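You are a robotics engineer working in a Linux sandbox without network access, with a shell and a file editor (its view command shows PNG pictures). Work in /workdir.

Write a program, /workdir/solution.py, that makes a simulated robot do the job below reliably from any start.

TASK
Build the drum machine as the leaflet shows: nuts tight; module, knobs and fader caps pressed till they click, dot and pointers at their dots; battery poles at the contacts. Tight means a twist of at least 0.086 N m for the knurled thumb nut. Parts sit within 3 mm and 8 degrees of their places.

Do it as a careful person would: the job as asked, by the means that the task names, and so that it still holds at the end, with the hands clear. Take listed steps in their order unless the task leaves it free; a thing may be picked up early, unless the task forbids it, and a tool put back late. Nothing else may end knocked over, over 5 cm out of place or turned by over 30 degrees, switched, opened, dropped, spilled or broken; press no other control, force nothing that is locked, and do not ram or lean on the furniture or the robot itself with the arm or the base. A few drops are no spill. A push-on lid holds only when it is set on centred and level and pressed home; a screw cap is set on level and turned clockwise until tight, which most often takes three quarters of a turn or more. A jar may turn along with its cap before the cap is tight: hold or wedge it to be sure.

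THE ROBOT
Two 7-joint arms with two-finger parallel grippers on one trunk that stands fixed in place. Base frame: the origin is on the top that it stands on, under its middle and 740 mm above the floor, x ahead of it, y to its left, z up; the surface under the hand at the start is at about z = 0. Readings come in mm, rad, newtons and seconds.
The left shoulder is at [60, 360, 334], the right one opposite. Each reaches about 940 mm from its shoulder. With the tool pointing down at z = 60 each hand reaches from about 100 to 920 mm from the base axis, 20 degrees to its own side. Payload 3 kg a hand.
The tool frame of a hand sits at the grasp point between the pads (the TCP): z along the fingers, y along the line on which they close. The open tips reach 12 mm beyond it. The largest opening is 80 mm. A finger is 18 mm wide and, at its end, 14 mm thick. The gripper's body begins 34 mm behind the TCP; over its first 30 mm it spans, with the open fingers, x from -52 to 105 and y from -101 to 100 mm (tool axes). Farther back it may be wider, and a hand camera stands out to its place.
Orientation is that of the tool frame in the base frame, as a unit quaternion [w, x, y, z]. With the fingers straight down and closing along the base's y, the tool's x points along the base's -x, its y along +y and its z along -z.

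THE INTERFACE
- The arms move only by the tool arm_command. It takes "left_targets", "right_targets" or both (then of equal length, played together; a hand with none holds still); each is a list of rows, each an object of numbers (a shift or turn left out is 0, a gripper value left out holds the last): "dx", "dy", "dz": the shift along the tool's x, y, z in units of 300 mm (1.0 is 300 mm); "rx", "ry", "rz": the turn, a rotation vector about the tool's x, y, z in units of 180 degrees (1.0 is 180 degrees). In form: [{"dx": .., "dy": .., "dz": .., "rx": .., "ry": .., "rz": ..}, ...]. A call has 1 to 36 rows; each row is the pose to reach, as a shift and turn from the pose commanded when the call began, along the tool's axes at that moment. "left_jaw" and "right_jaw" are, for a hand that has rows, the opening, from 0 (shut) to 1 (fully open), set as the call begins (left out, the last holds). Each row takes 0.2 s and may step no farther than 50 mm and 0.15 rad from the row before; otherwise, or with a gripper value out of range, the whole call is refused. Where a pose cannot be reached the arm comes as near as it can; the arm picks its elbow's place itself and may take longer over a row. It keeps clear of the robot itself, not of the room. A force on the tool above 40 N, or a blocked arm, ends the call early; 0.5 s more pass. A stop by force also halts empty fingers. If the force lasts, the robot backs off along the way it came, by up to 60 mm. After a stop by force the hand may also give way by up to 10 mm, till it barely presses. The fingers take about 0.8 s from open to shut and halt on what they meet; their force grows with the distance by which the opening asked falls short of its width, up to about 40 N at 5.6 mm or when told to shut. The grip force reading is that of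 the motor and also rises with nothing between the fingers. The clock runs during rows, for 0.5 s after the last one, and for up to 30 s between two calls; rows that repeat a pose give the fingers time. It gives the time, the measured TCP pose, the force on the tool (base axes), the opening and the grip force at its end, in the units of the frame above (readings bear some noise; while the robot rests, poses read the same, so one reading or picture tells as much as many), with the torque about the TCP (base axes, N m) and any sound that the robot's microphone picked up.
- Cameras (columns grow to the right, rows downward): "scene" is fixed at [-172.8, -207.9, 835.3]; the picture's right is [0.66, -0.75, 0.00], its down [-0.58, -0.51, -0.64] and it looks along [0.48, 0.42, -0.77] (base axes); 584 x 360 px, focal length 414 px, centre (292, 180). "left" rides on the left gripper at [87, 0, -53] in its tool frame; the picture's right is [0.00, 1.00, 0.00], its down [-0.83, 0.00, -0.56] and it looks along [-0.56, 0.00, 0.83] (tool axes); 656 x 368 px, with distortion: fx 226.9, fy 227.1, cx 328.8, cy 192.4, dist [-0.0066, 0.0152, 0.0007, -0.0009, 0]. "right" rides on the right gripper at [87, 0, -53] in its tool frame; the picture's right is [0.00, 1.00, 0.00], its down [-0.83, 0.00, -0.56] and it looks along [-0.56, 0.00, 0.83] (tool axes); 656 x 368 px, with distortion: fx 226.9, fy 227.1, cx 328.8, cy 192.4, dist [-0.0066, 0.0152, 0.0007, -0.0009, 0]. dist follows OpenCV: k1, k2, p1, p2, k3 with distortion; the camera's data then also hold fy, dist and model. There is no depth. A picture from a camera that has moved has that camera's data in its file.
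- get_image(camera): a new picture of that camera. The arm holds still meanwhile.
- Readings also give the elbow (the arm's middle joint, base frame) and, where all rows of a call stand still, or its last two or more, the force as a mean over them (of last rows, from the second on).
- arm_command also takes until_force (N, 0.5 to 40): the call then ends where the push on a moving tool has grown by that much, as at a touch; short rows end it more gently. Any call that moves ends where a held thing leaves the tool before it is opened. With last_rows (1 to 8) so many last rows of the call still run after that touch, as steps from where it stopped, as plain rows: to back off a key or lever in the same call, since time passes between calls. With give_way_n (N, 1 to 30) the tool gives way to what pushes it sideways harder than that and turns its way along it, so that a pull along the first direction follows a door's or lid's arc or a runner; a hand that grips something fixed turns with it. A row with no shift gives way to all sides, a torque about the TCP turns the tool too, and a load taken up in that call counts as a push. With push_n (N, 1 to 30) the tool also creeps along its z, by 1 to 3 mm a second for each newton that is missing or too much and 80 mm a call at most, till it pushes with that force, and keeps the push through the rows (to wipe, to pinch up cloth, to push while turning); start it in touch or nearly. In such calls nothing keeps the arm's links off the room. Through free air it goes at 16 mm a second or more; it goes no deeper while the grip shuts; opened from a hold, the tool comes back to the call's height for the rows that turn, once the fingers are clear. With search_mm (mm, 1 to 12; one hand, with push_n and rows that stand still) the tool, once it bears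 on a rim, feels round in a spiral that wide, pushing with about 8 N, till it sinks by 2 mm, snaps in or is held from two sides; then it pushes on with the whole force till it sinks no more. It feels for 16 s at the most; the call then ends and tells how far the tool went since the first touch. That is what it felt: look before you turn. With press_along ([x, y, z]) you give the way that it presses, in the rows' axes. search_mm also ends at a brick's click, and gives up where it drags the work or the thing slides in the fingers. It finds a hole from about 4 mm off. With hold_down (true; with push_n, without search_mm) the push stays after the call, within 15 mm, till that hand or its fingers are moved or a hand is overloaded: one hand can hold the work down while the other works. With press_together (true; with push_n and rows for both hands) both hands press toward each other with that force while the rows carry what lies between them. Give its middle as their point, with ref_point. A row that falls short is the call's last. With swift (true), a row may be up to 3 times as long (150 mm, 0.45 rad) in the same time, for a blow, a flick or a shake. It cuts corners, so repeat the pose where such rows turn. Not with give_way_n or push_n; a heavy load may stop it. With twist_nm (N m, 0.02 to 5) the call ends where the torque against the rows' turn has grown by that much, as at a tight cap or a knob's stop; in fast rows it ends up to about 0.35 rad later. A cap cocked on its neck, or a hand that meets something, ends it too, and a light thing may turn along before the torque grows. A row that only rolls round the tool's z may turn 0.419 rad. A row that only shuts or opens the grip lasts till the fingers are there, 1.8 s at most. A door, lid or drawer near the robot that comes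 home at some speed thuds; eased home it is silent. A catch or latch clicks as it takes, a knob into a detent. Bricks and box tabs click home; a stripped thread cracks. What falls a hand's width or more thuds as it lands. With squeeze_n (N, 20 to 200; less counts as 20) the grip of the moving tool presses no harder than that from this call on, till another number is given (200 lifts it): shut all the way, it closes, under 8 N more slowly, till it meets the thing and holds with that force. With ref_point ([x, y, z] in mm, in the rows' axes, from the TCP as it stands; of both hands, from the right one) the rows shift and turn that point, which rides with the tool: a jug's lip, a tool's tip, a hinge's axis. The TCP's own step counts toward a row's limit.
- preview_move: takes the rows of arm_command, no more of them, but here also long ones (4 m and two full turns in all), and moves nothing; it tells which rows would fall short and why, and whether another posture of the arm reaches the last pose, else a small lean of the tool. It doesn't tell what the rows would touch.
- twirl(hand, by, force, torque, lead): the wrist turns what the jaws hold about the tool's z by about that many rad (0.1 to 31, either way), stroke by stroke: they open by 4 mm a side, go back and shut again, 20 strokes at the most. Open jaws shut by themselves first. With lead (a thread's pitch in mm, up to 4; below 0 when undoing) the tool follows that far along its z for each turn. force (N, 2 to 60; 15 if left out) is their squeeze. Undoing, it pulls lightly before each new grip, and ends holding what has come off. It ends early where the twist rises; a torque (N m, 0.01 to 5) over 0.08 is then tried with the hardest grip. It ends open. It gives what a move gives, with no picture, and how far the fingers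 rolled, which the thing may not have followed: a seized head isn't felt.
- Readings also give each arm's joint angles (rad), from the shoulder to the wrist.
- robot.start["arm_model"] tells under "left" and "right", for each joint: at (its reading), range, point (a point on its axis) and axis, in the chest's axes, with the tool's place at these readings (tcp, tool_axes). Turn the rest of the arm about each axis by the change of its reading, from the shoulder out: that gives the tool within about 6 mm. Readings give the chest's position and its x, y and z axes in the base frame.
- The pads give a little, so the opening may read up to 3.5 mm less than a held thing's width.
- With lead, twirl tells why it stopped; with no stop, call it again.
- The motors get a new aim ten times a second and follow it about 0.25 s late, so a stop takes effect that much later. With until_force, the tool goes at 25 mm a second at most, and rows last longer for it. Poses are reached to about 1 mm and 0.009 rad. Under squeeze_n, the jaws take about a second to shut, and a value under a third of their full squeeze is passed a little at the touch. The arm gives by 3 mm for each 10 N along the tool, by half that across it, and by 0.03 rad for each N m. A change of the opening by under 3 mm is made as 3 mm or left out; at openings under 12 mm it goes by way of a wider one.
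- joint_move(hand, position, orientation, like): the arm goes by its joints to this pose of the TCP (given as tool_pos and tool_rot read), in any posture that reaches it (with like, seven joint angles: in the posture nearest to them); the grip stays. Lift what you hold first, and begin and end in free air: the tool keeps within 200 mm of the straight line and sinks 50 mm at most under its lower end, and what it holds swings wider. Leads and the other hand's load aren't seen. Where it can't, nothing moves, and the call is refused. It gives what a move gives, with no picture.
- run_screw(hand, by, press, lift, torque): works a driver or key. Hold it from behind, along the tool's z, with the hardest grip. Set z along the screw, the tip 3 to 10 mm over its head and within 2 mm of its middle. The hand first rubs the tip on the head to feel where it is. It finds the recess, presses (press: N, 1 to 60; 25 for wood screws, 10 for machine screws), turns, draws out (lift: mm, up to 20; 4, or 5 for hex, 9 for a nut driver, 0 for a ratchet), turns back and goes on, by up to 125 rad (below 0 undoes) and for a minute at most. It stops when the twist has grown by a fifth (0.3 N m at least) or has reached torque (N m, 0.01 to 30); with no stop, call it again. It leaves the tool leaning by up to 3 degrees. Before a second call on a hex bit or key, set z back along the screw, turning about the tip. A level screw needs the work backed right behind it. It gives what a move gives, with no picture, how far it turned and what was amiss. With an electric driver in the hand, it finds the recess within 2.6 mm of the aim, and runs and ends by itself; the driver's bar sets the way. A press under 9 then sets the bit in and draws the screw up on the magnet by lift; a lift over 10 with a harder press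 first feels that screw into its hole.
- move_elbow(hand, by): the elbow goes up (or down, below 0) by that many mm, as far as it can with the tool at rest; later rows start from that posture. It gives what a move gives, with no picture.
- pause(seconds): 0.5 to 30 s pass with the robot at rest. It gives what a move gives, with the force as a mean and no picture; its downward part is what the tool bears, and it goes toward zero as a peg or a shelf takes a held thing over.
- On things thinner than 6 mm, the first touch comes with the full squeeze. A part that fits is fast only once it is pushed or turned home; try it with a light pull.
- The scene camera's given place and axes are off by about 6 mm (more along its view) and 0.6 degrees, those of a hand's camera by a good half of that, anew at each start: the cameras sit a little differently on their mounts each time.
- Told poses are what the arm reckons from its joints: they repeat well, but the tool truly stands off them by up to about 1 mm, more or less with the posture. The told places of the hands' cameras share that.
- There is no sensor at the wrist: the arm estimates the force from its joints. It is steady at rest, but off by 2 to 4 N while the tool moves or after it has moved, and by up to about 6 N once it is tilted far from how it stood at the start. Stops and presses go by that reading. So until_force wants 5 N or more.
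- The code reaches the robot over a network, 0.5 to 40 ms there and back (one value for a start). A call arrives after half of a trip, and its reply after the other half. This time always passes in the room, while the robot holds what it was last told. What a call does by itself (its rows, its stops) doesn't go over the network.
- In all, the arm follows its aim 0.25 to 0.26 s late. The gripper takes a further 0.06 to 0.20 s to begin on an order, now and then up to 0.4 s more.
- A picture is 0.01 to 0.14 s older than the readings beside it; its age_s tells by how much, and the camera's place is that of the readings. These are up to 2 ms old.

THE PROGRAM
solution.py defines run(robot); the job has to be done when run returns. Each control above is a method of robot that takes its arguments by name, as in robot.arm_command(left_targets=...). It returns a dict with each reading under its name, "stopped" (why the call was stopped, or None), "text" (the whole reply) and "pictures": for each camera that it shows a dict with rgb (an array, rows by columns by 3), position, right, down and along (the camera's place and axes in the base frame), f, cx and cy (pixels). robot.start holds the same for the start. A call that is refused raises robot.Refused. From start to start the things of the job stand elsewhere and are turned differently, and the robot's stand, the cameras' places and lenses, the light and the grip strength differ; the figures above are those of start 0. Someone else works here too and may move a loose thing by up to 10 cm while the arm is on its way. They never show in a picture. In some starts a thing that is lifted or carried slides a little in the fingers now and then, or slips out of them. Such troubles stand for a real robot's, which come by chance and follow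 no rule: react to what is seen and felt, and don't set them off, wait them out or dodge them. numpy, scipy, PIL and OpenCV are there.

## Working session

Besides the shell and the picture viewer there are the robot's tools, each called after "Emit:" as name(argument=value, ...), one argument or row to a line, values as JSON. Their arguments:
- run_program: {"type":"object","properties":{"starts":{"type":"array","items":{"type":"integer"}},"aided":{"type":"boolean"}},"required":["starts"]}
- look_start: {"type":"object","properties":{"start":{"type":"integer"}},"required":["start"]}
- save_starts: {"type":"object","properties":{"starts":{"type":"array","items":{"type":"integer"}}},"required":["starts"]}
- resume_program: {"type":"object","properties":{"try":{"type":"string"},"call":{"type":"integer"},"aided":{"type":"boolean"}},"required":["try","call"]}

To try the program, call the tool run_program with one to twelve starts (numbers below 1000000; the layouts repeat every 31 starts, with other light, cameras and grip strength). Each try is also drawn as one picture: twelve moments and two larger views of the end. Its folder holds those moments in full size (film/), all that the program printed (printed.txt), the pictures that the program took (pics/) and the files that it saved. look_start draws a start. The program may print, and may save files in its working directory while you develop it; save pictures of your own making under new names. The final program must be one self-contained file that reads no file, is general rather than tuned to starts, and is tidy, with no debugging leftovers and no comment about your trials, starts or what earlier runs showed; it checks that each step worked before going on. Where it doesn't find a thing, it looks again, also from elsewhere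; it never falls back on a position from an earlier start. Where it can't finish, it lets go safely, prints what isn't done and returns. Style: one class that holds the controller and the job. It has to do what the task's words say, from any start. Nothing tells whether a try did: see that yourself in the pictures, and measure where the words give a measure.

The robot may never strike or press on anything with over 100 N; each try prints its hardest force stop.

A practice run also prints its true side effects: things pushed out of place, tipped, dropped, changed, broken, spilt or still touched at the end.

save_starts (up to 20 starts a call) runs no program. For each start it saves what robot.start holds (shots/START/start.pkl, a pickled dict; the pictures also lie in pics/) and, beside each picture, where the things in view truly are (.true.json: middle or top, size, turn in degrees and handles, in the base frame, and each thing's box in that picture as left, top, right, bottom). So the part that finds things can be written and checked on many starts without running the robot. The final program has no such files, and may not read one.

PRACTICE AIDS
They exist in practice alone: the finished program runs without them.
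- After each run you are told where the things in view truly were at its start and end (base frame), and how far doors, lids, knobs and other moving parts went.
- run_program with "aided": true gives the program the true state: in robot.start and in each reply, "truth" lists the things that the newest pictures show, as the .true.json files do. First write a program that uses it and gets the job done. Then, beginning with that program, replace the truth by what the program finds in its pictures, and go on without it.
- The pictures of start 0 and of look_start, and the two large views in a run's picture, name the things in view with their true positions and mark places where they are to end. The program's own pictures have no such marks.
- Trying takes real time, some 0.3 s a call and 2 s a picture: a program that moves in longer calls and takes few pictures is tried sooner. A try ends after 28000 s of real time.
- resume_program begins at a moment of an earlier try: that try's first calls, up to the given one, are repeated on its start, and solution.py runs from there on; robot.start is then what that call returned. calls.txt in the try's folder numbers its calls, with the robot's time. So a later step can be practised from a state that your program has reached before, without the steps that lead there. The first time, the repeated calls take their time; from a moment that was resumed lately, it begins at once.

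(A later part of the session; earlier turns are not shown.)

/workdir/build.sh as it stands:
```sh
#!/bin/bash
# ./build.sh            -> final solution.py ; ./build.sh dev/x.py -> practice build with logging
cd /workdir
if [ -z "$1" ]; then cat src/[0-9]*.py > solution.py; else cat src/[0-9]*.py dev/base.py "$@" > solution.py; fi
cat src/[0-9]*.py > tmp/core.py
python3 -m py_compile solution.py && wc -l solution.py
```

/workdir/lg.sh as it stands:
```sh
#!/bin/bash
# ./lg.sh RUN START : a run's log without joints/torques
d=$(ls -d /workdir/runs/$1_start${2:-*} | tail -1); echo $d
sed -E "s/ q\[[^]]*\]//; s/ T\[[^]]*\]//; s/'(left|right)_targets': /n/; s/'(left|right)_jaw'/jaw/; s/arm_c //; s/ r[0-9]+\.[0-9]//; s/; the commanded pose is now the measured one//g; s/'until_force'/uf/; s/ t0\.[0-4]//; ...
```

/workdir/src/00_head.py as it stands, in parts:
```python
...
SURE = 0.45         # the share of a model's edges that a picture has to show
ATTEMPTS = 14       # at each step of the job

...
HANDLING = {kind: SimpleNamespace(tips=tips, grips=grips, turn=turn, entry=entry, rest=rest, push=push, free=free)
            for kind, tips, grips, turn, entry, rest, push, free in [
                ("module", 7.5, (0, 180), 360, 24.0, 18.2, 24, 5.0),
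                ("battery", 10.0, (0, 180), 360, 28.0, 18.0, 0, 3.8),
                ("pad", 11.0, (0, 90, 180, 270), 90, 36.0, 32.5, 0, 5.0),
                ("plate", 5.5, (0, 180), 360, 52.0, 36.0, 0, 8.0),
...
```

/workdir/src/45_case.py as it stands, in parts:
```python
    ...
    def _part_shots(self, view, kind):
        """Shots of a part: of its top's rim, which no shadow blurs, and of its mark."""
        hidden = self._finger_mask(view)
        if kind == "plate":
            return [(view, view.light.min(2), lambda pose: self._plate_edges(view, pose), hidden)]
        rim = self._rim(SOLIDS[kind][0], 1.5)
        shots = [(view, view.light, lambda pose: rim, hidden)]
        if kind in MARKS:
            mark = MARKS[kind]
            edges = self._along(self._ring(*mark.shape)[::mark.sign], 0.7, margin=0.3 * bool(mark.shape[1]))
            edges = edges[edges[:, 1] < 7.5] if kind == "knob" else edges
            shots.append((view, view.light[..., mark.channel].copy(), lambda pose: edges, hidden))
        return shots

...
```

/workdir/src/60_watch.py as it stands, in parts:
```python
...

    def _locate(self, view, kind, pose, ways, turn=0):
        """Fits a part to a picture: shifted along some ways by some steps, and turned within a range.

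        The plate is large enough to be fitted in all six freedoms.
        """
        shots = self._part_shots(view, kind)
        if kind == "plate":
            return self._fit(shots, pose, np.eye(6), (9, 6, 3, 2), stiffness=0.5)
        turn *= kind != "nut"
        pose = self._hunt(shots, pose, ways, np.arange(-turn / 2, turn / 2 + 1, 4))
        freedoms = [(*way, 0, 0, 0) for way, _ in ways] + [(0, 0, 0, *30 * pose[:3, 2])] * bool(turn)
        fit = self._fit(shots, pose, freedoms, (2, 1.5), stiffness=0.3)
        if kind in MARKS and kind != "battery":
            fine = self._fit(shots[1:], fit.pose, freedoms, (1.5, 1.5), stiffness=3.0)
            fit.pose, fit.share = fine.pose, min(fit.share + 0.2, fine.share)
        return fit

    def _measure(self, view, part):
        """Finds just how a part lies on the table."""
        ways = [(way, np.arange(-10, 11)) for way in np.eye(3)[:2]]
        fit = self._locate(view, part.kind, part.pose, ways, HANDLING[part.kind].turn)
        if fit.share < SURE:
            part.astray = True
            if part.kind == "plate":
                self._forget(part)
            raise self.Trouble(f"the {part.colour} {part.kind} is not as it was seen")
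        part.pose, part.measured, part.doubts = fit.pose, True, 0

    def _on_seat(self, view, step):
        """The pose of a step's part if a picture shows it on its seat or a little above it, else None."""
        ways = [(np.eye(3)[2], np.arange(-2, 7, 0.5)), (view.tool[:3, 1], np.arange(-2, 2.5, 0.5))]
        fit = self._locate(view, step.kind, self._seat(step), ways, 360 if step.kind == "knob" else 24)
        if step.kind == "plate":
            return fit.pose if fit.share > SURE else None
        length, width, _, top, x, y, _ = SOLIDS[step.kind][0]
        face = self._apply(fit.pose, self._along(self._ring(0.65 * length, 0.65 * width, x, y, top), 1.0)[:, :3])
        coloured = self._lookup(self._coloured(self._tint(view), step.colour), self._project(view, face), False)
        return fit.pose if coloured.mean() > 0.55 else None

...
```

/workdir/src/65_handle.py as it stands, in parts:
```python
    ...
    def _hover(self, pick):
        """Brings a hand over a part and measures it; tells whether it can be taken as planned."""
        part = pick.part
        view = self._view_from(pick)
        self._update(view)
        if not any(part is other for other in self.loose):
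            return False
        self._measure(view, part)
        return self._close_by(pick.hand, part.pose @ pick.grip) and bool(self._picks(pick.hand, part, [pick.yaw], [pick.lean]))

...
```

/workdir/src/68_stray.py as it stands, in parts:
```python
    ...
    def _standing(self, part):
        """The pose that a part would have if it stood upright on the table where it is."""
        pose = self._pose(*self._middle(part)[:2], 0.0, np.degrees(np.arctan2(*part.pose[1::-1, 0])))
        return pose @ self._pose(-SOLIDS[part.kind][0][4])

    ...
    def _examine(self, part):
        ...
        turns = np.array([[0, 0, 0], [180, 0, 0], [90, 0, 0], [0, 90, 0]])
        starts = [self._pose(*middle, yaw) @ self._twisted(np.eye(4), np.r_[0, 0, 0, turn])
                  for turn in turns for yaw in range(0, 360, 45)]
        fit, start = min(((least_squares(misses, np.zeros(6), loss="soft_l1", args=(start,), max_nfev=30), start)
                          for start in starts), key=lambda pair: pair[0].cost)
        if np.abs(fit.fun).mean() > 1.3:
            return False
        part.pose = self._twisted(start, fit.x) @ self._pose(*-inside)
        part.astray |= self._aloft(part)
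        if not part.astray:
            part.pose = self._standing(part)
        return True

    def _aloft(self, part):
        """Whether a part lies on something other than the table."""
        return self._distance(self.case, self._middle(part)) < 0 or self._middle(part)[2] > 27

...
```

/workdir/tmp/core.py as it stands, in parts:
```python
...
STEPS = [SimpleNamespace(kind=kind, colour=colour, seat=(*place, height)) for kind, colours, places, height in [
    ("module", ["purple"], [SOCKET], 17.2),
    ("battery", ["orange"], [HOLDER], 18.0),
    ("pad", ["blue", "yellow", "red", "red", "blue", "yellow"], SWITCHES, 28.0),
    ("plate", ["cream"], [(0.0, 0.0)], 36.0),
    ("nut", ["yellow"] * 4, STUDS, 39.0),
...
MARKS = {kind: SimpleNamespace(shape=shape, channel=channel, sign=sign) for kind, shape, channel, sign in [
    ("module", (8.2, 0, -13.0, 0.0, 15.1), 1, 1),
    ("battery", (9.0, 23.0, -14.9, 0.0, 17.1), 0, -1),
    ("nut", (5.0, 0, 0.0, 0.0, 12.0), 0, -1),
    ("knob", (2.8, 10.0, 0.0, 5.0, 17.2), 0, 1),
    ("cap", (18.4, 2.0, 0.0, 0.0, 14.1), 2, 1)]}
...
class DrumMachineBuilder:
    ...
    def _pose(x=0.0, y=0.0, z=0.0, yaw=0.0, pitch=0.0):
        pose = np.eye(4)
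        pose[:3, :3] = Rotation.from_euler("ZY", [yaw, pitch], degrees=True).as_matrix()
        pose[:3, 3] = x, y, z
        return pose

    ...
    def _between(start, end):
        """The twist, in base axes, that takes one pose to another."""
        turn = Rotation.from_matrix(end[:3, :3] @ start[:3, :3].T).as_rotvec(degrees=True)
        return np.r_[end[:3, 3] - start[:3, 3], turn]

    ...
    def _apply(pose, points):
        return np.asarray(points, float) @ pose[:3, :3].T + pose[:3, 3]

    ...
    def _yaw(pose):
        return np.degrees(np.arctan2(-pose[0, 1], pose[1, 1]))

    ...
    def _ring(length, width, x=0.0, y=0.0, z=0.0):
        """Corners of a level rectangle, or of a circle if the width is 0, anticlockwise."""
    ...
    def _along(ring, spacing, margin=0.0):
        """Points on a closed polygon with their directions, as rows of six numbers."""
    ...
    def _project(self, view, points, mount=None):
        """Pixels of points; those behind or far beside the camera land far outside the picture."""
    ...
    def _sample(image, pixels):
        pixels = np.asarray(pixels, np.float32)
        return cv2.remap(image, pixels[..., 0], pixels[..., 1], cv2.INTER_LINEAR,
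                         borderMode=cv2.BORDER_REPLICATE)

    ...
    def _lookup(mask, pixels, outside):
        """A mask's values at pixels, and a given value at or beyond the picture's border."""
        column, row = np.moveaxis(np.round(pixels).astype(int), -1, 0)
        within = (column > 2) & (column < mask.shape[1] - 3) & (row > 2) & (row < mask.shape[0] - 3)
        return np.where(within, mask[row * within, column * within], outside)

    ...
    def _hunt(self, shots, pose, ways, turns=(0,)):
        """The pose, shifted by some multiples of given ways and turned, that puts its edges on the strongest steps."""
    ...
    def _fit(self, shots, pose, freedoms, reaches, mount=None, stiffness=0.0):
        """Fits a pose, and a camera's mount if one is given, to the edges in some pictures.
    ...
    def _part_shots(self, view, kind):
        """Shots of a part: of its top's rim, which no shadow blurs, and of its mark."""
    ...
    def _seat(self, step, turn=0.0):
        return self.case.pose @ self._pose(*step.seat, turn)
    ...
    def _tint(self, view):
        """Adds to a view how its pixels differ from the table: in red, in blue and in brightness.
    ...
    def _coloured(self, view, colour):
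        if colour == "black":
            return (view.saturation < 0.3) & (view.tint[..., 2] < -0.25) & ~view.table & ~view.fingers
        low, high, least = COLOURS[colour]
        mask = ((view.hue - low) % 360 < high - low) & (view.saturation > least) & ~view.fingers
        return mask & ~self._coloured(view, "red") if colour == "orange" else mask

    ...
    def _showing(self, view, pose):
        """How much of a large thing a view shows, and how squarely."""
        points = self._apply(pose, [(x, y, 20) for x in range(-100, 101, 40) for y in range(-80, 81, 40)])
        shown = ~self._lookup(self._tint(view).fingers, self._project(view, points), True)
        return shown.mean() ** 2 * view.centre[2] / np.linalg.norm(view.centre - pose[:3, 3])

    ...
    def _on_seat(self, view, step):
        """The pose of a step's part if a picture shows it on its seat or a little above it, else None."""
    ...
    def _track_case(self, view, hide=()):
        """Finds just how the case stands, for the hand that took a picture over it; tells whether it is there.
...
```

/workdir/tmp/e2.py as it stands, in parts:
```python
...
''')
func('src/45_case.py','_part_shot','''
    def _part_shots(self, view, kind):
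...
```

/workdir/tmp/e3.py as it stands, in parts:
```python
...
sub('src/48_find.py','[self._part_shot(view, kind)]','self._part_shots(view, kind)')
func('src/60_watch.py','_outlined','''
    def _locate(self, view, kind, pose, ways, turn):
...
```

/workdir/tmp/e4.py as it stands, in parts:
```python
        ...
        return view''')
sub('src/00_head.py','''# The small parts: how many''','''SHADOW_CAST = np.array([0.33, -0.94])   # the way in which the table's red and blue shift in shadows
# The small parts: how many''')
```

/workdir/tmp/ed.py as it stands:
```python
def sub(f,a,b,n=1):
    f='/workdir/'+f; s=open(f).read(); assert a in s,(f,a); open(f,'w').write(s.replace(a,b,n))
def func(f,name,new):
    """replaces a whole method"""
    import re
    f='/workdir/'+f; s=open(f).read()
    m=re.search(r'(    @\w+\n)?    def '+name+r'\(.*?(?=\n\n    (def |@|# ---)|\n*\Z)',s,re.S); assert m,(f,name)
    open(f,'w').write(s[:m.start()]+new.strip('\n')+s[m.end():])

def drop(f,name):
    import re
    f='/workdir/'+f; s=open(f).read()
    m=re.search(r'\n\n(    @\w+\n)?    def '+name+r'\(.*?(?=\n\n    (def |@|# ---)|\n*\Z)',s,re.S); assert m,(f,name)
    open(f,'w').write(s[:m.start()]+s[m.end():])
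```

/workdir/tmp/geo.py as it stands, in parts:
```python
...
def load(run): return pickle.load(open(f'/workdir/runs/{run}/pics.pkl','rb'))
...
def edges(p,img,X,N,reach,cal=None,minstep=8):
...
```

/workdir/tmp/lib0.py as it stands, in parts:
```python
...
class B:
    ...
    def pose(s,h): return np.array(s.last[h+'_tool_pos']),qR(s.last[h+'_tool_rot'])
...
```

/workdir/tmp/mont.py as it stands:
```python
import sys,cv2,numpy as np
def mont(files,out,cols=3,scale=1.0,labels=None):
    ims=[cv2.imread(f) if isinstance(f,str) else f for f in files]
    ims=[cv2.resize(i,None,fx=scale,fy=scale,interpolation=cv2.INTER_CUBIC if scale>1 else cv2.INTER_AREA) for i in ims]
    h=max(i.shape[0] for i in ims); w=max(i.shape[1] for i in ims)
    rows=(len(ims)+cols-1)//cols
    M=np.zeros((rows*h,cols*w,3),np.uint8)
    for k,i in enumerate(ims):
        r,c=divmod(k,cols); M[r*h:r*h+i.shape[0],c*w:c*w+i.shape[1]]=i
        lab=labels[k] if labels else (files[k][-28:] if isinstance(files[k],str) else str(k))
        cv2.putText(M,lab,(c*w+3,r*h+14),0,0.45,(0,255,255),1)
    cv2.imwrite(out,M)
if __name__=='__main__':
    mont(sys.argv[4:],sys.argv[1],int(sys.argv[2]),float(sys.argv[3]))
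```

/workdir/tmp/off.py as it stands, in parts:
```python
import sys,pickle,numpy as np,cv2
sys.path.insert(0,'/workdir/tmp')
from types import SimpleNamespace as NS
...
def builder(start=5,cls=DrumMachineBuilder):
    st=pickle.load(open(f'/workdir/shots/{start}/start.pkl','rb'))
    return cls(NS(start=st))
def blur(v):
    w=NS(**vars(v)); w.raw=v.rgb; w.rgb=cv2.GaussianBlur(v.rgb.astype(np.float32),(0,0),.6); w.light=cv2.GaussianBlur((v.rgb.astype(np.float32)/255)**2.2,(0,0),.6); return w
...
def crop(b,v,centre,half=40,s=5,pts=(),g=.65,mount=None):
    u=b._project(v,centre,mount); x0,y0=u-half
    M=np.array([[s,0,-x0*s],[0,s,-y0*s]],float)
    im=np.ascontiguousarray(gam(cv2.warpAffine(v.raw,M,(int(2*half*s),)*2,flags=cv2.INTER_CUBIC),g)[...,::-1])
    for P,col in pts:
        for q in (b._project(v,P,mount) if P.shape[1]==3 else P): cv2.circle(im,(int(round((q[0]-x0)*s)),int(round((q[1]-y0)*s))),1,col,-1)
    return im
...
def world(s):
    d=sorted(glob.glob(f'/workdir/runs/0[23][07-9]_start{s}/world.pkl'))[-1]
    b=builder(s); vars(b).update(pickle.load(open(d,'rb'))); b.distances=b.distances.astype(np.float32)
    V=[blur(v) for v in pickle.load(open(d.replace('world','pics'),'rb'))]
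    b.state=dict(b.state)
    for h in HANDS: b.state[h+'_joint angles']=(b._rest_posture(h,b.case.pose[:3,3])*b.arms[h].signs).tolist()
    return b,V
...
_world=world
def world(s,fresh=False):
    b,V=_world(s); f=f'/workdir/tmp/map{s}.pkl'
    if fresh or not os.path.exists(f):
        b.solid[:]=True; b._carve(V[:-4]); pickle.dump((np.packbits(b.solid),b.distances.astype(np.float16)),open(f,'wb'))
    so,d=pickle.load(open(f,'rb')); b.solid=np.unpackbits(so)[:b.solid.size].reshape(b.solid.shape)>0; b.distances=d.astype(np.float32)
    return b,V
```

```bash
cd /workdir && python3 - <<'EOF'
import sys; sys.path.insert(0,'/workdir/tmp')
from ed import *
sub('src/45_case.py','''            edges = edges[edges[:, 1] < 7.5] if kind == "knob" else edges
''','''            edges = edges[{"knob": edges[:, 1] < 7.5, "battery": edges[:, 0] > -10.5}.get(kind, slice(None))]
''')
sub('src/60_watch.py','''if kind in MARKS and kind != "battery":''','''if kind in MARKS:''')
EOF
./build.sh >/dev/null; cd tmp; cat > t50.py <<'EOF'
from off import *
import sys,glob,re
for d in sorted(glob.glob('/workdir/runs/03[3-9]_start*')+glob.glob('/workdir/runs/032_start1')):
    run,s=map(int,re.findall(r'(\d+)_start(\d+)',d)[0])
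    b=builder(s%31); vars(b).update(pickle.load(open(d+'/world.pkl','rb')))
    F=[]; f0=b._fit
    def ff(*a,**k): r=f0(*a,**k); F.append((r.pose.copy(),r.share)); return r
    b._fit=ff
    for v in pickle.load(open(d+'/pics.pkl','rb')):
        if v.tag!='hover battery' or not hasattr(v,'loose'): continue
        v=blur(v); kind='battery'; c=v.tool[:2,3]
        k,col,p=min([l for l in v.loose if l[0]==kind],key=lambda l:np.linalg.norm(l[2][:2,3]-c))
        fit=b._locate(v,kind,p,[(way,np.arange(-10,11)) for way in np.eye(3)[:2]],360)
        ts=[t for t in v.truth or [] if kind in t['name']]; t=ts[0] if ts else None
        T=t and b._pose(*t['centre'][:2],0,t['yaw'])
        loc=lambda A,B:(lambda M:np.r_[M[:2,3],b._yaw(M)])(np.linalg.inv(A)@B)
        print(run,s,v.index,t and t['tilt'],'shares %.2f %.2f'%(F[-2][1],F[-1][1]),'fine-joint',loc(F[-2][0],F[-1][0]),'vs truth',t and loc(T,fit.pose))
EOF
python3 t50.py
```

```text
32 1 20 0 shares 0.74 1.00 fine-joint [ 0.05 -0.   -0.11] vs truth [-0.3  -0.06 -0.09]
32 1 21 0 shares 0.69 1.00 fine-joint [ 1.06 -0.01  0.66] vs truth [1.23 0.87 0.5 ]
32 1 22 0 shares 0.74 1.00 fine-joint [ 0.03 -0.   -0.28] vs truth [ 0.81  0.17 -0.69]
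32 1 23 0 shares 0.74 1.00 fine-joint [ 0.04 -0.   -0.27] vs truth [ 0.15 -0.05 -0.03]
32 1 24 0 shares 0.78 1.00 fine-joint [ 0.02 -0.   -0.3 ] vs truth [-0.01 -1.04 -0.92]
32 1 26 0 shares 0.71 1.00 fine-joint [0.13 0.   1.81] vs truth [  12.69   -0.94 -178.94]
32 1 28 0 shares 0.70 1.00 fine-joint [ 0.04 -0.   -0.2 ] vs truth [ 12.3   -0.91 178.61]
32 1 30 0 shares 0.71 1.00 fine-joint [0.   0.   0.87] vs truth [ 12.73  -1.07 179.7 ]
32 1 32 0 shares 0.72 1.00 fine-joint [-0.01  0.   -0.18] vs truth [ 12.72  -1.1  178.79]
32 1 34 0 shares 0.71 1.00 fine-joint [ 0.   -0.   -0.33] vs truth [ 13.63  -0.1  179.52]
33 1 21 0 shares 0.70 1.00 fine-joint [ 1.01 -0.    0.38] vs truth [-0.38  0.08 -0.21]
33 1 24 0 shares 0.74 1.00 fine-joint [ 0.11 -0.   -0.7 ] vs truth [ 0.23  0.22 -0.35]
33 1 27 0 shares 0.85 1.00 fine-joint [-0.05  0.   -1.16] vs truth [-0.47 -0.74 -0.92]
33 1 30 180 shares 0.70 0.00 fine-joint [0. 0. 0.] vs truth [-0.64 -0.22  0.33]
33 1 31 180 shares 0.69 0.00 fine-joint [-0.  0.  0.] vs truth [-0.81  0.01  0.52]
33 1 34 None shares 0.70 0.00 fine-joint [-0.  0. -0.] vs truth None
33 14 21 0 shares 0.88 1.00 fine-joint [-0.06  0.   -0.14] vs truth [1.46 0.36 0.21]
33 3 21 0 shares 0.84 1.00 fine-joint [0.08 0.   0.54] vs truth [  13.28   -1.04 -179.46]
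33 5 21 0 shares 0.78 1.00 fine-joint [ 0.04 -0.   -0.23] vs truth [ 1.29  0.68 -0.51]
33 5 24 0 shares 0.77 1.00 fine-joint [ 0.03 -0.   -0.29] vs truth [ 0.12  0.59 -0.  ]
34 14 22 0 shares 0.89 1.00 fine-joint [-0.03  0.   -0.48] vs truth [ 1.33  0.22 -0.85]
35 14 45 0 shares 0.89 1.00 fine-joint [-0.01 -0.    0.09] vs truth [1.2  0.03 0.53]
35 14 56 0 shares 0.79 1.00 fine-joint [ 0.41 -0.    0.03] vs truth [ 0.31 -1.08 -0.72]
```

```bash
cd /workdir && python3 - <<'EOF'
import sys; sys.path.insert(0,'/workdir/tmp')
from ed import *
sub('src/45_case.py','''            edges = edges[{"knob": edges[:, 1] < 7.5, "battery": edges[:, 0] > -10.5}.get(kind, slice(None))]
''','''            edges = edges[edges[:, 1] < 7.5] if kind == "knob" else edges
''')
EOF
./build.sh >/dev/null; cd tmp; cat > t50.py <<'EOF'
from off import *
import sys,glob,re
ims=[]
for d in sorted(glob.glob('/workdir/runs/03[3-9]_start*')+glob.glob('/workdir/runs/032_start[15]')):
    run,s=map(int,re.findall(r'(\d+)_start(\d+)',d)[0])
    b=builder(s%31); vars(b).update(pickle.load(open(d+'/world.pkl','rb')))
    F=[]; f0=b._fit
    def ff(*a,**k): r=f0(*a,**k); F.append((r.pose.copy(),r.share)); return r
    b._fit=ff
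    for v in pickle.load(open(d+'/pics.pkl','rb')):
        if v.tag!='hover battery' or not hasattr(v,'loose'): continue
        v=blur(v); kind='battery'; c=v.tool[:2,3]
        k,col,p=min([l for l in v.loose if l[0]==kind],key=lambda l:np.linalg.norm(l[2][:2,3]-c))
        ts=[t for t in v.truth or [] if kind in t['name']]; t=ts[0] if ts else None
        T=t and b._pose(*t['centre'][:2],0,t['yaw'])
        loc=lambda A,B:(lambda M:np.r_[M[:2,3],b._yaw(M)])(np.linalg.inv(A)@B)
        out=[]
        for flip in (0,180):
            fit=b._locate(v,kind,p@b._pose(yaw=flip),[(way,np.arange(-10,11)) for way in np.eye(3)[:2]],170)
            e=loc(T,fit.pose) if t else np.zeros(3)
            out.append((abs(e[2]),'%.2f %.2f'%(F[-2][1],F[-1][1])+f' {loc(F[-2][0],F[-1][0])} {e.round(1)}'))
        print(run,s,v.index,t and t['tilt'],' || '.join(o[1] for o in sorted(out)))
        if (run,s,v.index) in ((32,1,26),(33,3,21),(32,1,21),(32,5,26),(33,1,27),(32,1,34)): ims.append(crop(b,v,np.r_[c,8],half=45,s=2.5,g=.8))
cv2.imwrite('a.png',np.hstack(ims))
EOF
python3 t50.py
```

```text
32 1 20 0 0.70 0.50 [-0.07  0.16  0.66] [-1.7 -0.   1.6] || 0.46 0.20 [ 0.03 -0.   -0.86] [ -1.7   0.  178.2]
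32 1 21 0 0.67 0.48 [ 0.04 -0.4   1.35] [0.  0.4 1.8] || 0.56 0.22 [-0.29 -0.13 -3.32] [  5.5   0.8 176.2]
32 1 22 0 0.65 0.42 [-0.22 -0.47 -0.54] [-1.  -0.5  0. ] || 0.47 0.20 [-0.38 -0.06 -5.3 ] [  4.9   0.2 174.2]
32 1 23 0 0.77 0.63 [-0.15 -0.41 -0.97] [-1.5 -0.7  0.3] || 0.48 0.15 [-0.44 -0.15 -4.4 ] [  4.4   0.1 175.4]
32 1 24 0 0.63 0.42 [ 0.    0.51 -0.34] [-1.6 -0.4 -1.7] || 0.44 0.19 [ 0.04  0.   -0.19] [ -1.3  -1.  179. ]
32 1 26 0 0.27 0.37 [0.05 0.   0.39] [11.2 -3.1 89.3] || 0.48 0.37 [0.11 0.   1.83] [  12.7   -1.  -179. ]
32 1 28 0 0.33 0.35 [ 0.22 -0.01 -2.18] [10.  -2.2 82.1] || 0.47 0.37 [-0.01  0.   -0.31] [ 12.3  -0.9 178.5]
32 1 30 0 0.26 0.29 [ 0.24 -0.01  1.14] [11.6 -4.6 75.8] || 0.47 0.37 [0.03 0.   0.96] [ 12.7  -1.1 179.7]
32 1 32 0 0.28 0.37 [-0.4  -0.01  3.29] [11.2 -3.1 88.5] || 0.48 0.37 [-0.03  0.   -0.13] [ 12.7  -1.1 178.8]
32 1 34 0 0.30 0.42 [ 0.01 -0.07 -0.27] [10.7 15.8 73.7] || 0.48 0.37 [ 0.01 -0.   -0.32] [ 13.6  -0.1 179.5]
32 5 20 0 0.68 0.45 [-0.08  0.01  0.14] [-0.5  0.8  0.7] || 0.43 0.27 [-0.05 -0.02 -0.66] [ -0.8   0.7 177. ]
32 5 21 0 0.72 0.48 [-0.07 -0.16  0.37] [-2.4  0.8  0.5] || 0.48 0.37 [-0.    0.   -0.36] [ 12.1   0.9 179.5]
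32 5 22 0 0.70 0.49 [-0.09 -0.07  0.25] [-2.4  0.2  0.5] || 0.48 0.37 [0.04 0.   0.5 ] [  12.1    0.3 -180. ]
32 5 23 0 0.72 0.50 [-0.03  0.07  0.32] [-2.1  0.1 -0.9] || 0.44 0.20 [ -0.54  -0.1  -11.24] [  3.7  -0.  167.6]
32 5 24 0 0.73 0.57 [-0.05  0.01 -0.29] [-0.5  0.3  0.1] || 0.49 0.16 [ -0.42   0.03 -13.74] [  5.4   0.4 167. ]
32 5 25 0 0.72 0.50 [-0.02  0.2   0.25] [-1.5  0.9 -1.1] || 0.48 0.37 [-0.13 -0.01  3.6 ] [  12.7    0.4 -176.8]
32 5 26 0 0.67 0.58 [ 0.14 -0.27 -2.57] [-2.3 -0.3 -4.2] || 0.48 0.37 [0.04 0.   1.52] [  11.3   -0.  -177.4]
32 5 30 0 0.62 0.70 [ 0.29  0.15 -1.27] [-1.4  0.5 -1.7] || 0.41 0.37 [0.08 0.   0.61] [  12.6   -1.5 -179.9]
32 5 31 0 0.66 0.53 [ 0.03  0.11 -0.14] [-2.5  0.1 -1.7] || 0.46 0.37 [0.03 0.   1.43] [  11.3   -0.1 -177.9]
32 5 34 0 0.61 0.55 [ 0.08 -0.05 -0.67] [-0.9  0.2 -1.5] || 0.48 0.27 [-0.14 -0.    1.84] [   0.7    0.1 -177.2]
33 1 21 0 0.75 0.58 [-0.04 -0.14 -0.41] [-1.6 -0.1 -0.3] || 0.48 0.37 [ 0.03 -0.   -0.53] [ 12.7   0.1 179.8]
33 1 24 0 0.76 0.62 [-0.03 -0.14  0.36] [-1.2 -0.1  1.3] || 0.48 0.37 [-0.01  0.   -0.15] [ 13.1   0.3 179.8]
33 1 27 0 0.78 0.74 [-0.01  0.01 -0.64] [-0.6 -0.7 -0.5] || 0.49 0.37 [-0.03 -0.    0.12] [  11.6   -0.6 -179.2]
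33 1 30 180 0.52 0.21 [-0.15 -0.17  4.99] [-0.9 -0.4  5.5] || 0.47 0.00 [0. 0. 0.] [   4.5   -0.2 -179.7]
33 1 31 180 0.52 0.14 [-0.14  0.   -0.42] [-1.   0.   0.3] || 0.46 0.00 [0. 0. 0.] [   4.4    0.1 -179.5]
33 1 34 None 0.46 0.00 [-0.  0.  0.] [0. 0. 0.] || 0.47 0.00 [0. 0. 0.] [0. 0. 0.]
33 14 21 0 0.80 0.86 [-0.04 -0.26  0.08] [1.4 0.1 0.5] || 0.48 0.37 [ 0.   -0.   -0.07] [ 13.7   0.4 180. ]
33 3 21 0 0.75 0.73 [0.04 0.02 0.12] [ 0.3 -0.8 -0.7] || 0.60 0.40 [ 0.1  -0.22  0.78] [  13.3   -0.8 -179.3]
33 5 21 0 0.73 0.50 [-0.13 -0.37 -0.55] [-0.2  0.2 -0.4] || 0.48 0.37 [ 0.01 -0.    0.03] [  14.4    0.7 -180. ]
33 5 24 0 0.74 0.73 [ 0.01 -0.12 -0.07] [0.1 0.4 0.5] || 0.48 0.37 [ 0.02 -0.   -0.34] [ 12.6   0.7 179.9]
34 14 22 0 0.84 0.85 [-0.04  0.16 -0.71] [ 1.2  0.3 -1.1] || 0.48 0.37 [0.   0.   0.57] [  13.6    0.2 -179.7]
35 14 45 0 0.80 0.86 [-0.   -0.37  0.11] [ 1.3 -0.5  0.4] || 0.47 0.19 [ 0.11 -0.01 -2.87] [ -0.2   0.  177.2]
35 14 56 0 0.66 0.74 [ 0.26  0.4  -0.84] [-0.5 -0.6 -2.7] || 0.43 0.19 [  0.01  -0.18 -11.6 ] [  4.2  -1.1 166.5]
```

View /workdir/tmp/a.png

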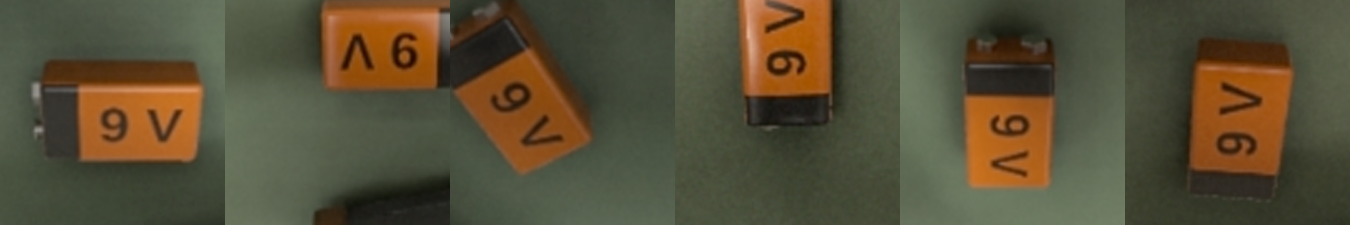

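```bash
cd /workdir && python3 - <<'EOF'
import sys; sys.path.insert(0,'/workdir/tmp')
from ed import *
func('src/60_watch.py','_locate','''
    def _locate(self, view, kind, pose, ways, turn=0):
        """Fits a part to a picture: shifted along some ways by some steps, and turned within a range.

        The plate is large enough to be fitted in all six freedoms. The battery's band is as dark as
        a shadow, so it is told by its colour.
        """
        shots = self._part_shots(view, kind)
        if kind == "plate":
            return self._fit(shots, pose, np.eye(6), (9, 6, 3, 2), stiffness=0.5)
        hints = []
        if kind == "battery":
            unbanded = self._coloured(self._tint(view), "orange") | view.table
            hints = [(view, cv2.blur(unbanded.astype(np.float32), (3, 3)), *shots[1][2:])]
        turn *= kind != "nut"
        pose = self._hunt(shots + hints, pose, ways, np.arange(-turn / 2, turn / 2 + 1, 4))
        freedoms = [(*way, 0, 0, 0) for way, _ in ways] + [(0, 0, 0, *30 * pose[:3, 2])] * bool(turn)
        fit = self._fit(shots, pose, freedoms, (2, 1.5), stiffness=0.3)
        if hints:
            fit.share = min(fit.share + 0.25, 1 - self._covers(view, unbanded, fit.pose, *MARKS[kind].shape))
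        elif kind in MARKS:
            fine = self._fit(shots[1:], fit.pose, freedoms, (1.5, 1.5), stiffness=3.0)
            fit.pose, fit.share = fine.pose, min(fit.share + 0.2, fine.share)
        return fit

    def _covers(self, view, mask, pose, length, width, x, y, z):
        """The share of a level face of a part that a mask covers."""
        points = self._along(self._ring(0.65 * length, 0.65 * width, x, y, z), 1.0)[:, :3]
        return self._lookup(mask, self._project(view, self._apply(pose, points)), False).mean()
''')
sub('src/60_watch.py','''        face = self._apply(fit.pose, self._along(self._ring(0.65 * length, 0.65 * width, x, y, top), 1.0)[:, :3])
        coloured = self._lookup(self._coloured(self._tint(view), step.colour), self._project(view, face), False)
        return fit.pose if coloured.mean() > 0.55 else None''','''        coloured = self._coloured(self._tint(view), step.colour)
        return fit.pose if self._covers(view, coloured, fit.pose, length, width, x, y, top) > 0.55 else None''')
sub('src/60_watch.py','''        ways = [(way, np.arange(-10, 11)) for way in np.eye(3)[:2]]
        fit = self._locate(view, part.kind, part.pose, ways, HANDLING[part.kind].turn)
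        if fit.share < SURE:''','''        ways = [(way, np.arange(-13, 14)) for way in np.eye(3)[:2]]
        fit = self._locate(view, part.kind, part.pose, ways, HANDLING[part.kind].turn)
        if fit.share < (SURE if part.kind == "plate" else UPRIGHT):''')
sub('src/00_head.py','''ATTEMPTS = 14''','''UPRIGHT = 0.72      # and that of a small part's top, if it stands the right way up
ATTEMPTS = 14''')
EOF
./build.sh >/dev/null; cd tmp; cat > t50.py <<'EOF'
from off import *
import sys,glob,re,time
for d in sorted(glob.glob('/workdir/runs/03[3-9]_start*')+glob.glob('/workdir/runs/032_start[15]')):
    run,s=map(int,re.findall(r'(\d+)_start(\d+)',d)[0])
    b=builder(s%31); vars(b).update(pickle.load(open(d+'/world.pkl','rb')))
    for v in pickle.load(open(d+'/pics.pkl','rb')):
        if v.tag!='hover battery' or not hasattr(v,'loose'): continue
        v=blur(v); kind='battery'; c=v.tool[:2,3]
        k,col,p=min([l for l in v.loose if l[0]==kind],key=lambda l:np.linalg.norm(l[2][:2,3]-c))
        ts=[t for t in v.truth or [] if kind in t['name']]; t=ts[0] if ts else None
        T=t and b._pose(*t['centre'][:2],0,t['yaw'])
        loc=lambda A,B:(lambda M:np.r_[M[:2,3],b._yaw(M)])(np.linalg.inv(A)@B)
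        t0=time.time(); fit=b._locate(v,kind,p,[(way,np.arange(-13,14)) for way in np.eye(3)[:2]],360)
        print(run,s,v.index,t and t['tilt'],'%.2f'%fit.share,t and loc(T,fit.pose).round(1),round(time.time()-t0,1),end=' | ')
EOF
python3 t50.py
```

```text
32 1 20 0 0.95 [-1.6 -0.2  0.9] 2.4 | 32 1 21 0 0.92 [0.  0.8 0.5] 2.4 | 32 1 22 0 0.90 [-0.8 -0.   0.7] 2.5 | 32 1 23 0 1.00 [-1.4 -0.3  1.2] 2.6 | 32 1 24 0 0.81 [-1.6 -1.1 -0.1] 2.7 | 32 1 26 0 0.34 [ 12.8  -0.9 179.2] 2.6 | 32 1 28 0 0.37 [ 12.3  -0.9 178.8] 2.7 | 32 1 30 0 0.16 [ 12.7  -1.1 178.8] 2.7 | 32 1 32 0 0.39 [ 12.7  -1.1 179. ] 2.6 | 32 1 34 0 0.26 [ 13.6  -0.1 179.8] 2.6 | 32 5 20 0 0.89 [-0.5  0.9  0.4] 2.4 | 32 5 21 0 0.96 [-2.3  0.9  0.2] 2.5 | 32 5 22 0 0.95 [-2.3  0.2  0.4] 2.5 | 32 5 23 0 0.97 [-2.1  0.  -1.3] 2.2 | 32 5 24 0 0.99 [-0.4  0.3  0.5] 2.1 | 32 5 25 0 0.96 [-1.5  0.7 -1.3] 2.2 | 32 5 26 0 0.96 [-2.5  0.  -1.4] 2.3 | 32 5 30 0 0.88 [-1.7  0.3 -0.2] 2.3 | 32 5 31 0 0.89 [-2.6 -0.  -1.3] 2.3 | 32 5 34 0 0.88 [-1.2  0.3 -0.9] 2.3 | 33 1 21 0 1.00 [-1.6  0.1 -0.5] 2.4 | 33 1 24 0 1.00 [-1.2  0.1  0.9] 2.1 | 33 1 27 0 0.76 [-0.7 -0.8  0.5] 2.1 | 33 1 30 180 0.21 [  13.7   -0.1 -179.4] 2.0 | 33 1 31 180 0.37 [-9.6 -0.1  0.5] 2.0 | 33 1 34 None 0.26 None 2.2 | 33 14 21 0 0.97 [1.4 0.4 0.4] 2.2 | 33 3 21 0 0.89 [ 0.2 -0.9 -0.7] 2.2 | 33 5 21 0 0.98 [-0.1  0.5  0.1] 2.5 | 33 5 24 0 0.93 [-2.   0.4  1.2] 2.6 | 34 14 22 0 0.97 [ 1.2  0.3 -0.9] 2.5 | 35 14 45 0 1.00 [ 1.3 -0.1  0.3] 2.7 | 35 14 56 0 0.90 [-0.7 -0.9 -1.8] 2.8 | 
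```

```bash
cd /workdir && python3 - <<'EOF'
import sys; sys.path.insert(0,'/workdir/tmp')
from ed import *
func('src/60_watch.py','_measure','''
    def _measure(self, view, part):
        """Finds just how a part stands on the table, and tells whether it does so the right way up."""
        ways = [(way, np.arange(-13, 14)) for way in np.eye(3)[:2]]
        fit = self._locate(view, part.kind, self._standing(part), ways, HANDLING[part.kind].turn)
        part.astray = fit.share < (SURE if part.kind == "plate" else UPRIGHT)
        if not part.astray:
            part.pose, part.measured, part.doubts = fit.pose, True, 0
        return not part.astray
''')
sub('src/65_handle.py','''        if not any(part is other for other in self.loose):
            return False
        self._measure(view, part)
        return self._close_by''','''        if not any(part is other for other in self.loose) or not self._measure(view, part):
            return False
        return self._close_by''')
sub('src/68_stray.py','''        part.astray |= self._aloft(part)
        if not part.astray:
            part.pose = self._standing(part)
        return True''','''        part.astray = self._aloft(part) or not any(self._measure(view, part) for view, _ in outlines)
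        return True''')
EOF
grep -n "_standing\|astray" src/*.py
```

```text
src/35_travel.py:60:        astray = np.linalg.norm(tools[:, :3, 3] - np.linspace(*ends, count), axis=1).max()
src/35_travel.py:61:        tame = astray < 150 and tools[:, 2, 3].min() > ends[:, 2].min() - 30 and tools[:, 2, 2].max() < -0.6
src/48_find.py:117:        doubts counts the close looks that did not bear it out. It is astray if it does not stand
src/48_find.py:121:                               astray=False, axis=np.zeros(3))
src/60_watch.py:19:            return part.kind != "plate" and not part.astray and steep and not self._lookup(view.fingers, pixel(part), True)
src/60_watch.py:76:        fit = self._locate(view, part.kind, self._standing(part), ways, HANDLING[part.kind].turn)
src/60_watch.py:77:        part.astray = fit.share < (SURE if part.kind == "plate" else UPRIGHT)
src/60_watch.py:78:        if not part.astray:
src/60_watch.py:80:        return not part.astray
src/65_handle.py:28:        if part.astray:
src/65_handle.py:36:        part.pose = pose if part.astray else self._centred(self._snap(hand), part.kind, pose, sight)
src/65_handle.py:89:                held.thing.pose, held.thing.astray = self._standing(held.thing), False
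src/68_stray.py:8:    def _standing(self, part):
src/68_stray.py:63:        part.astray = self._aloft(part) or not any(self._measure(view, part) for view, _ in outlines)
src/68_stray.py:126:            part.astray, part.doubts = False, part.doubts + 1
src/70_job.py:14:            strays = [part for part in parts if part.astray]
src/70_job.py:48:            ready = self.gauged == hand if step.kind == "plate" else not held.thing.astray
```

```bash
cd /workdir && ./lg.sh 035 5 | awk '/STEP 0 ..nut/,/STEP 2 ..nut/' | cut -c1-140 | grep -v "pic\|{n1}"
```

```text
STEP 0 ('nut', 'yellow') 273.8
 #154 joint r {} -> [374.9 -163.6 114.8] y45.2 F[0.6, -2.0, 0.0] w40.0 g0.1 t276 
 #157 joint r {} -> [375. -164. 114.8] y-134.8 F[0.2, -0.4, -1.0] w40.0 g0.0 t282 
 #160 joint r {} -> [375.4 -164.3 114.6] y135.1 F[1.1, -0.5, -0.8] w40.0 g0.1 t285 
EXAMINED True nut [374.96 -163.38 7.13] up [0.01 -0. -1. ] astray True cpu 1.0
 TRUTH knurled thumb nut [375.0, -163.0, 6.0] 127.0 0 [0.0, 12.0]
 #163 joint r {} -> [405.1 -189.6 91.5] y138.5 t27.9 F[0.6, 0.1, -1.4] w40.0 g0.1 t289 
 STRAYPICK right [378.65 -166.65 16.4 ] y138.5 t28.0 48 1 29.4 1.6
 #166 r {uf: 12, n4, jaw: 29.4} -> [378.1 -166.8 16.7] y138.3 t27.9 F[1.8, -0.5, 0.5] w29.2 g0.0 t294 
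 #167 r {'squeeze_n': 200, n1, jaw: 0.0} -> [378.1 -166.8 16.6] y138.3 t27.9 F[1.9, -0.4, 0.4] w16.8 g31.8 t295 
 HELD [-4.52 -0.19 -3.52] y176.5 t27.2
 #168 r {n3} -> [405.2 -190.1 91.8] y138.5 t27.8 F[1.3, 0.3, -1.7] w16.8 g31.7 t296 
RELAY right nut
 #169 joint r {} -> [438.1 -255.8 92.5] y48.8 t48.0 F[-0.4, -1.8, -1.8] w16.8 g32.3 t302 
MOVED pad red [337.72 -323.23] [341.92 -316.69]
 #172 r {uf: 12, n3} -> [406.7 -292.2 27.3] y48.3 t47.9 F[0.5, -0.8, 0.2] w16.8 g32.0 t307 
 #173 r {uf: 8, n7} -> [401.5 -298.4 17.5] y48.3 t48.0 F[-0.1, -0.2, 5.5] w16.8 g32.0 t308 
 #174 r {n1, jaw: 24.8} -> [401.5 -298.4 17.5] y48.3 t47.9 F[-0.5, -0.3, 0.9] w24.8 g0.1 t310 
 #175 r {n5} -> [440. -254.2 95.9] y48.3 t47.9 F[0.1, -1.6, -1.0] w24.8 g0.1 t311 
 HOVER left [396.48 -304.72 0. ] y35.2 grip 210 0 cost 0.6
 #176 joint r {} -> [495.6 -601.5 600.2] y-19.3 F[1.5, -1.4, 0.0] w24.8 g0.1 t314 
 #177 joint r {} -> [286.3 -745.6 709. ] y-54.1 t6.5 F[1.4, 0.1, 0.4] w24.8 g0.0 t315 
 #178 joint l {} -> [641.4 148.8 545.7] y-22.0 F[0.1, 0.1, 0.7] w40.0 g0.1 t318 
 #179 joint l {} -> [396. -305.3 89.8] y-115.0 F[0.5, 0.2, 0.9] w40.0 g0.1 t320 
 fit 2 2 [400.85 -295.95 0. ] y35.2 d [-0.64 -0.23 0. 0. 0. 0. ] 13 0.27
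 fit 1 2 [400.73 -296.12 0. ] y35.2 d [-0.12 -0.17 0. 0. 0. 0. ] 6 0.25
 TRUTH knurled thumb nut [397.0, -301.0, 9.0] -39.0 90 [-3.0, 20.0]
T the yellow nut is not as it was seen
STEP 1 ('nut', 'yellow') 321.3
 #182 l {n3} -> [396. -304.6 119.9] y-114.9 F[0.5, 0.2, 1.6] w40.0 g0.0 t322 
 #183 joint l {} -> [396.2 -305.1 114.8] y-89.9 F[-0.6, -0.6, 1.0] w40.0 g0.1 t324 
 #186 joint l {} -> [396.1 -304.4 115.3] y135.1 F[1.0, -0.7, 1.2] w40.0 g0.1 t329 
 #189 joint l {} -> [396.4 -304.9 114.9] y44.9 F[0.6, 0.0, 0.8] w40.0 g0.0 t337 
EXAMINED True nut [397.12 -300.9 9.09] up [0. 1. 0.02] astray True cpu 1.4
 TRUTH knurled thumb nut [397.0, -301.0, 9.0] -39.0 90 [-3.0, 20.0]
 #192 joint l {} -> [410.2 -285. 132.6] y-70.6 F[0.8, -0.5, 0.5] w40.0 g0.1 t342 
 #193 joint l {} -> [421.3 -269.3 91.6] y-127.8 t28.1 F[0.0, -0.8, 1.9] w40.0 g0.0 t345 
 STRAYPICK left [399.71 -297.57 17.04] y-127.8 t28.0 48 1 29.4 6.9
 #196 l {uf: 12, n4, jaw: 29.4} -> [399.4 -297.6 17.4] y-127.8 t28.0 F[0.8, 0.5, 2.6] w29.2 g0.1 t350 
 #197 l {'squeeze_n': 200, n1, jaw: 0.0} -> [399.5 -297.6 17.5] y-127.8 t28.1 F[0.7, 0.5, 3.1] w16.8 g32.3 t351 
 HELD [-0.13 8.5 2.13] y-90.1 t63.2
 #198 l {n3} -> [421. -269.2 92. ] y-127.8 t28.0 F[0.6, -1.3, 0.5] w16.8 g31.9 t352 
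RELAY left nut
 #199 joint r {} -> [299.2 -768.1 691.6] y-54.7 t6.7 F[0.6, -0.9, -0.6] w24.8 g0.1 t355 
 #200 joint l {} -> [392.1 -155.9 92.1] y96.9 t48.0 F[0.8, -1.4, 2.9] w16.8 g31.5 t361 
 #203 l {uf: 12, n3} -> [397.9 -203.7 26.7] y97.4 t48.0 F[0.1, -1.3, 3.0] w16.8 g32.0 t366 
 #204 l {uf: 8, n7} -> [398.7 -212.1 16.1] y97.4 t48.0 F[0.8, -0.7, 3.1] w16.8 g32.2 t368 
 #205 l {n1, jaw: 24.8} -> [398.7 -212.1 16. ] y97.4 t48.0 F[0.8, -0.4, 3.4] w24.8 g0.1 t369 
 #206 l {n5} -> [391.4 -151.8 96.7] y97.4 t48.0 F[0.6, -0.5, 2.6] w24.8 g0.0 t370 
 HOVER left [399.5 -219.24 0. ] y-172.7 grip 150 0 cost 0.3
 #207 joint r {} -> [293.2 -759. 698.8] y-54.6 t6.6 F[1.5, -1.8, -0.8] w24.8 g0.1 t372 
 #208 joint l {} -> [399.5 -218.7 89.9] y-22.6 F[-0.6, -0.6, 1.9] w24.8 g0.0 t376 
 fit 2 2 [399.18 -217.84 0. ] y-172.7 d [-0.31 0.4 0. 0. 0. 0. ] 48 1.0
 fit 1 2 [399.34 -217.94 0. ] y-172.7 d [0.15 -0.1 0. 0. 0. 0. ] 24 1.0
MEASURED True
 TRUTH knurled thumb nut [399.0, -219.0, 6.0] -100.0 0 [0.0, 12.0]
STEP 2 ('nut', 'yellow') 376.2
```

```bash
cd /workdir/tmp && cat > t51.py <<'EOF'
from off import *
import sys,glob,re,time
for d in sorted(glob.glob(f'/workdir/runs/0{sys.argv[1]}_start*')):
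    run,s=map(int,re.findall(r'(\d+)_start(\d+)',d)[0])
    b=builder(s%31); vars(b).update(pickle.load(open(d+'/world.pkl','rb')))
    F=[]; f0=b._locate
    def ff(*a,**k): r=f0(*a,**k); F.append(r); return r
    b._locate=ff; out=[]
    for v in pickle.load(open(d+'/pics.pkl','rb')):
        if not v.tag.startswith('verify'): continue
        v=blur(v); b.case.pose=v.case; b.done=STEPS[:v.done]; b.placed=True; step=STEPS[v.done]
        if step.kind!='plate': b._track_case(v)
        p=b._on_seat(v,step); out.append(f"{v.index}:{step.kind} {F[-1].share:.2f} {None if p is None else b._between(b._seat(step),p)[[0,1,2,5]].round(1)}")
        if step.kind=='plate' and v.done==8: pass
    print(run,s,' | '.join(out))
EOF
python3 t51.py 33
```

```text
33 1 20:module 1.00 [-0.2 -0.  -0.6 -0.3] | 37:battery 0.32 [-1.6 -0.   3.   5.2] | 41:battery 0.71 [ 0.2  0.  -1.  -0.4] | 45:pad 0.67 [-0.1 -0.   1.2 -0.1] | 49:pad 0.97 [ 0.3 -0.   0.6  0. ] | 54:pad 0.98 [ 0.2 -0.   0.2  1.9] | 62:pad 0.98 [-0.  -0.1  0.2 -0.6] | 66:pad 1.00 [ 0.2  0.   0.4 -0.3] | 70:pad 1.00 [ 0.4 -0.   0.4  0.5]
33 14 20:module 1.00 [-0.1  0.  -0.6  0.6] | 24:battery 1.00 [ 0.7  0.  -0.4 -0.7] | 28:pad 0.94 [ 0.  -0.1 -0.5  0.8] | 32:pad 0.92 [-0.2  0.   0.1 -0.1] | 36:pad 1.00 [ 0.  -0.   0.1  0.2] | 40:pad 0.75 [-0.   0.3  2.3 -0.3] | 44:pad 0.94 [ 0.3 -0.   0.3  0.1] | 48:pad 1.00 [ 0.1 -0.  -0.4 -0.2] | 49:plate 0.20 None | 53:plate 0.99 [ 0.1  0.3 -0.  -0. ] | 57:nut 0.99 [-0.3 -0.1  0.2  0. ] | 61:nut 1.00 [-0.3 -0.   0.2  0. ] | 65:nut 1.00 [-0.2  0.   0.4  0. ] | 72:nut 1.00 [-0.3 -0.2 -0.2  0. ] | 79:knob 0.94 [-0.1 -0.1 -0.4  1.4] | 85:knob 0.96 [-0.1 -0.1 -0.5  0.7] | 91:knob 0.92 [ 0.1  0.1 -0.6 -2. ] | 98:knob 0.94 [-0.3 -0.3  0.4 -1.2] | 102:cap 1.00 [-0.  -0.5 -1.1 -0.5] | 108:cap 1.00 [-0.4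  0.   0.4  0.1]
33 3 20:module 1.00 [-0.1  0.  -0.4  0.1] | 24:battery 0.82 [ 1.1 -0.  -0.5 -0.1] | 28:pad 0.72 [-0.3  0.   0.4 -0.2] | 32:pad 0.83 [ 0.2 -0.   0.6  0.2] | 36:pad 0.75 [ 0.1 -0.  -0.   0.2] | 40:pad 0.78 [-0.2  0.   0.6  1.2] | 44:pad 0.75 [-0.1  0.   0.   0.7] | 48:pad 0.89 [-0.1  0.   0.4  0.3] | 49:plate 0.17 None | 53:plate 0.99 [ 0.3  0.2  0.1 -0.1] | 57:nut 1.00 [-0.4 -0.2 -0.3  0. ] | 61:nut 0.99 [-0.2  0.   0.2  0. ] | 65:nut 1.00 [-0.1 -0.  -0.   0. ]
33 5 20:module 1.00 [-0.1  0.  -0.6  0.2]
```

```bash
cd /workdir/tmp && cat > t52.py <<'EOF'
from off import *
ims=[]
for s in range(16):
    b,V=_world(s) if False else __import__('off')._world(s)
    pl=[p for p in b.loose if p.kind=='plate'][0]
    v=max(V[:12],key=lambda v:b._showing(v,pl.pose))
    P=b._apply(pl.pose,[(x,y,3) for x in (-98,-72,72,98) for y in (-70,-40,0,40,70)]); u=b._project(v,P)
    t=b._sample(v.tint.astype(np.float32),u[None])[0]
    print(s,np.percentile(t,[10,50,90],0).T.round(2).tolist())
    m=(v.saturation<0.4)&(v.tint[...,2]>0.45)
    if s in (0,1,2,6,9,11): ims.append(np.hstack([v.raw[...,::-1],np.dstack([m*255]*3).astype(np.uint8)]))
im=np.vstack([np.hstack(ims[i:i+2]) for i in (0,2,4)]); cv2.imwrite('a.png',cv2.resize(im,None,fx=.55,fy=.55,interpolation=cv2.INTER_AREA))
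EOF
python3 t52.py
```

```text
0 [[0.17, 0.18, 0.19], [0.06, 0.09, 0.1], [0.47, 0.61, 0.69]]
1 [[0.16, 0.17, 0.18], [0.1, 0.1, 0.11], [0.6, 0.64, 0.68]]
2 [[0.17, 0.18, 0.18], [0.05, 0.09, 0.1], [0.48, 0.64, 0.69]]
3 [[0.17, 0.18, 0.18], [0.09, 0.1, 0.1], [0.64, 0.67, 0.71]]
4 [[0.17, 0.18, 0.18], [0.09, 0.1, 0.1], [0.63, 0.67, 0.7]]
5 [[0.17, 0.18, 0.19], [0.09, 0.1, 0.1], [0.61, 0.68, 0.71]]
6 [[0.16, 0.17, 0.17], [0.1, 0.11, 0.12], [0.64, 0.68, 0.73]]
7 [[0.17, 0.18, 0.19], [0.09, 0.09, 0.1], [0.61, 0.65, 0.67]]
8 [[0.18, 0.19, 0.19], [0.08, 0.09, 0.09], [0.59, 0.65, 0.75]]
9 [[0.17, 0.18, 0.18], [0.08, 0.09, 0.1], [0.55, 0.64, 0.68]]
10 [[0.17, 0.18, 0.18], [0.08, 0.09, 0.1], [0.55, 0.6, 0.66]]
11 [[0.18, 0.18, 0.19], [0.08, 0.09, 0.1], [0.66, 0.69, 0.71]]
12 [[0.17, 0.18, 0.18], [0.07, 0.08, 0.09], [0.54, 0.6, 0.69]]
13 [[0.17, 0.18, 0.19], [0.09, 0.1, 0.11], [0.64, 0.68, 0.74]]
14 [[0.17, 0.18, 0.18], [0.09, 0.09, 0.1], [0.61, 0.64, 0.66]]
15 [[0.17, 0.18, 0.19], [0.09, 0.09, 0.1], [0.66, 0.7, 0.72]]
```

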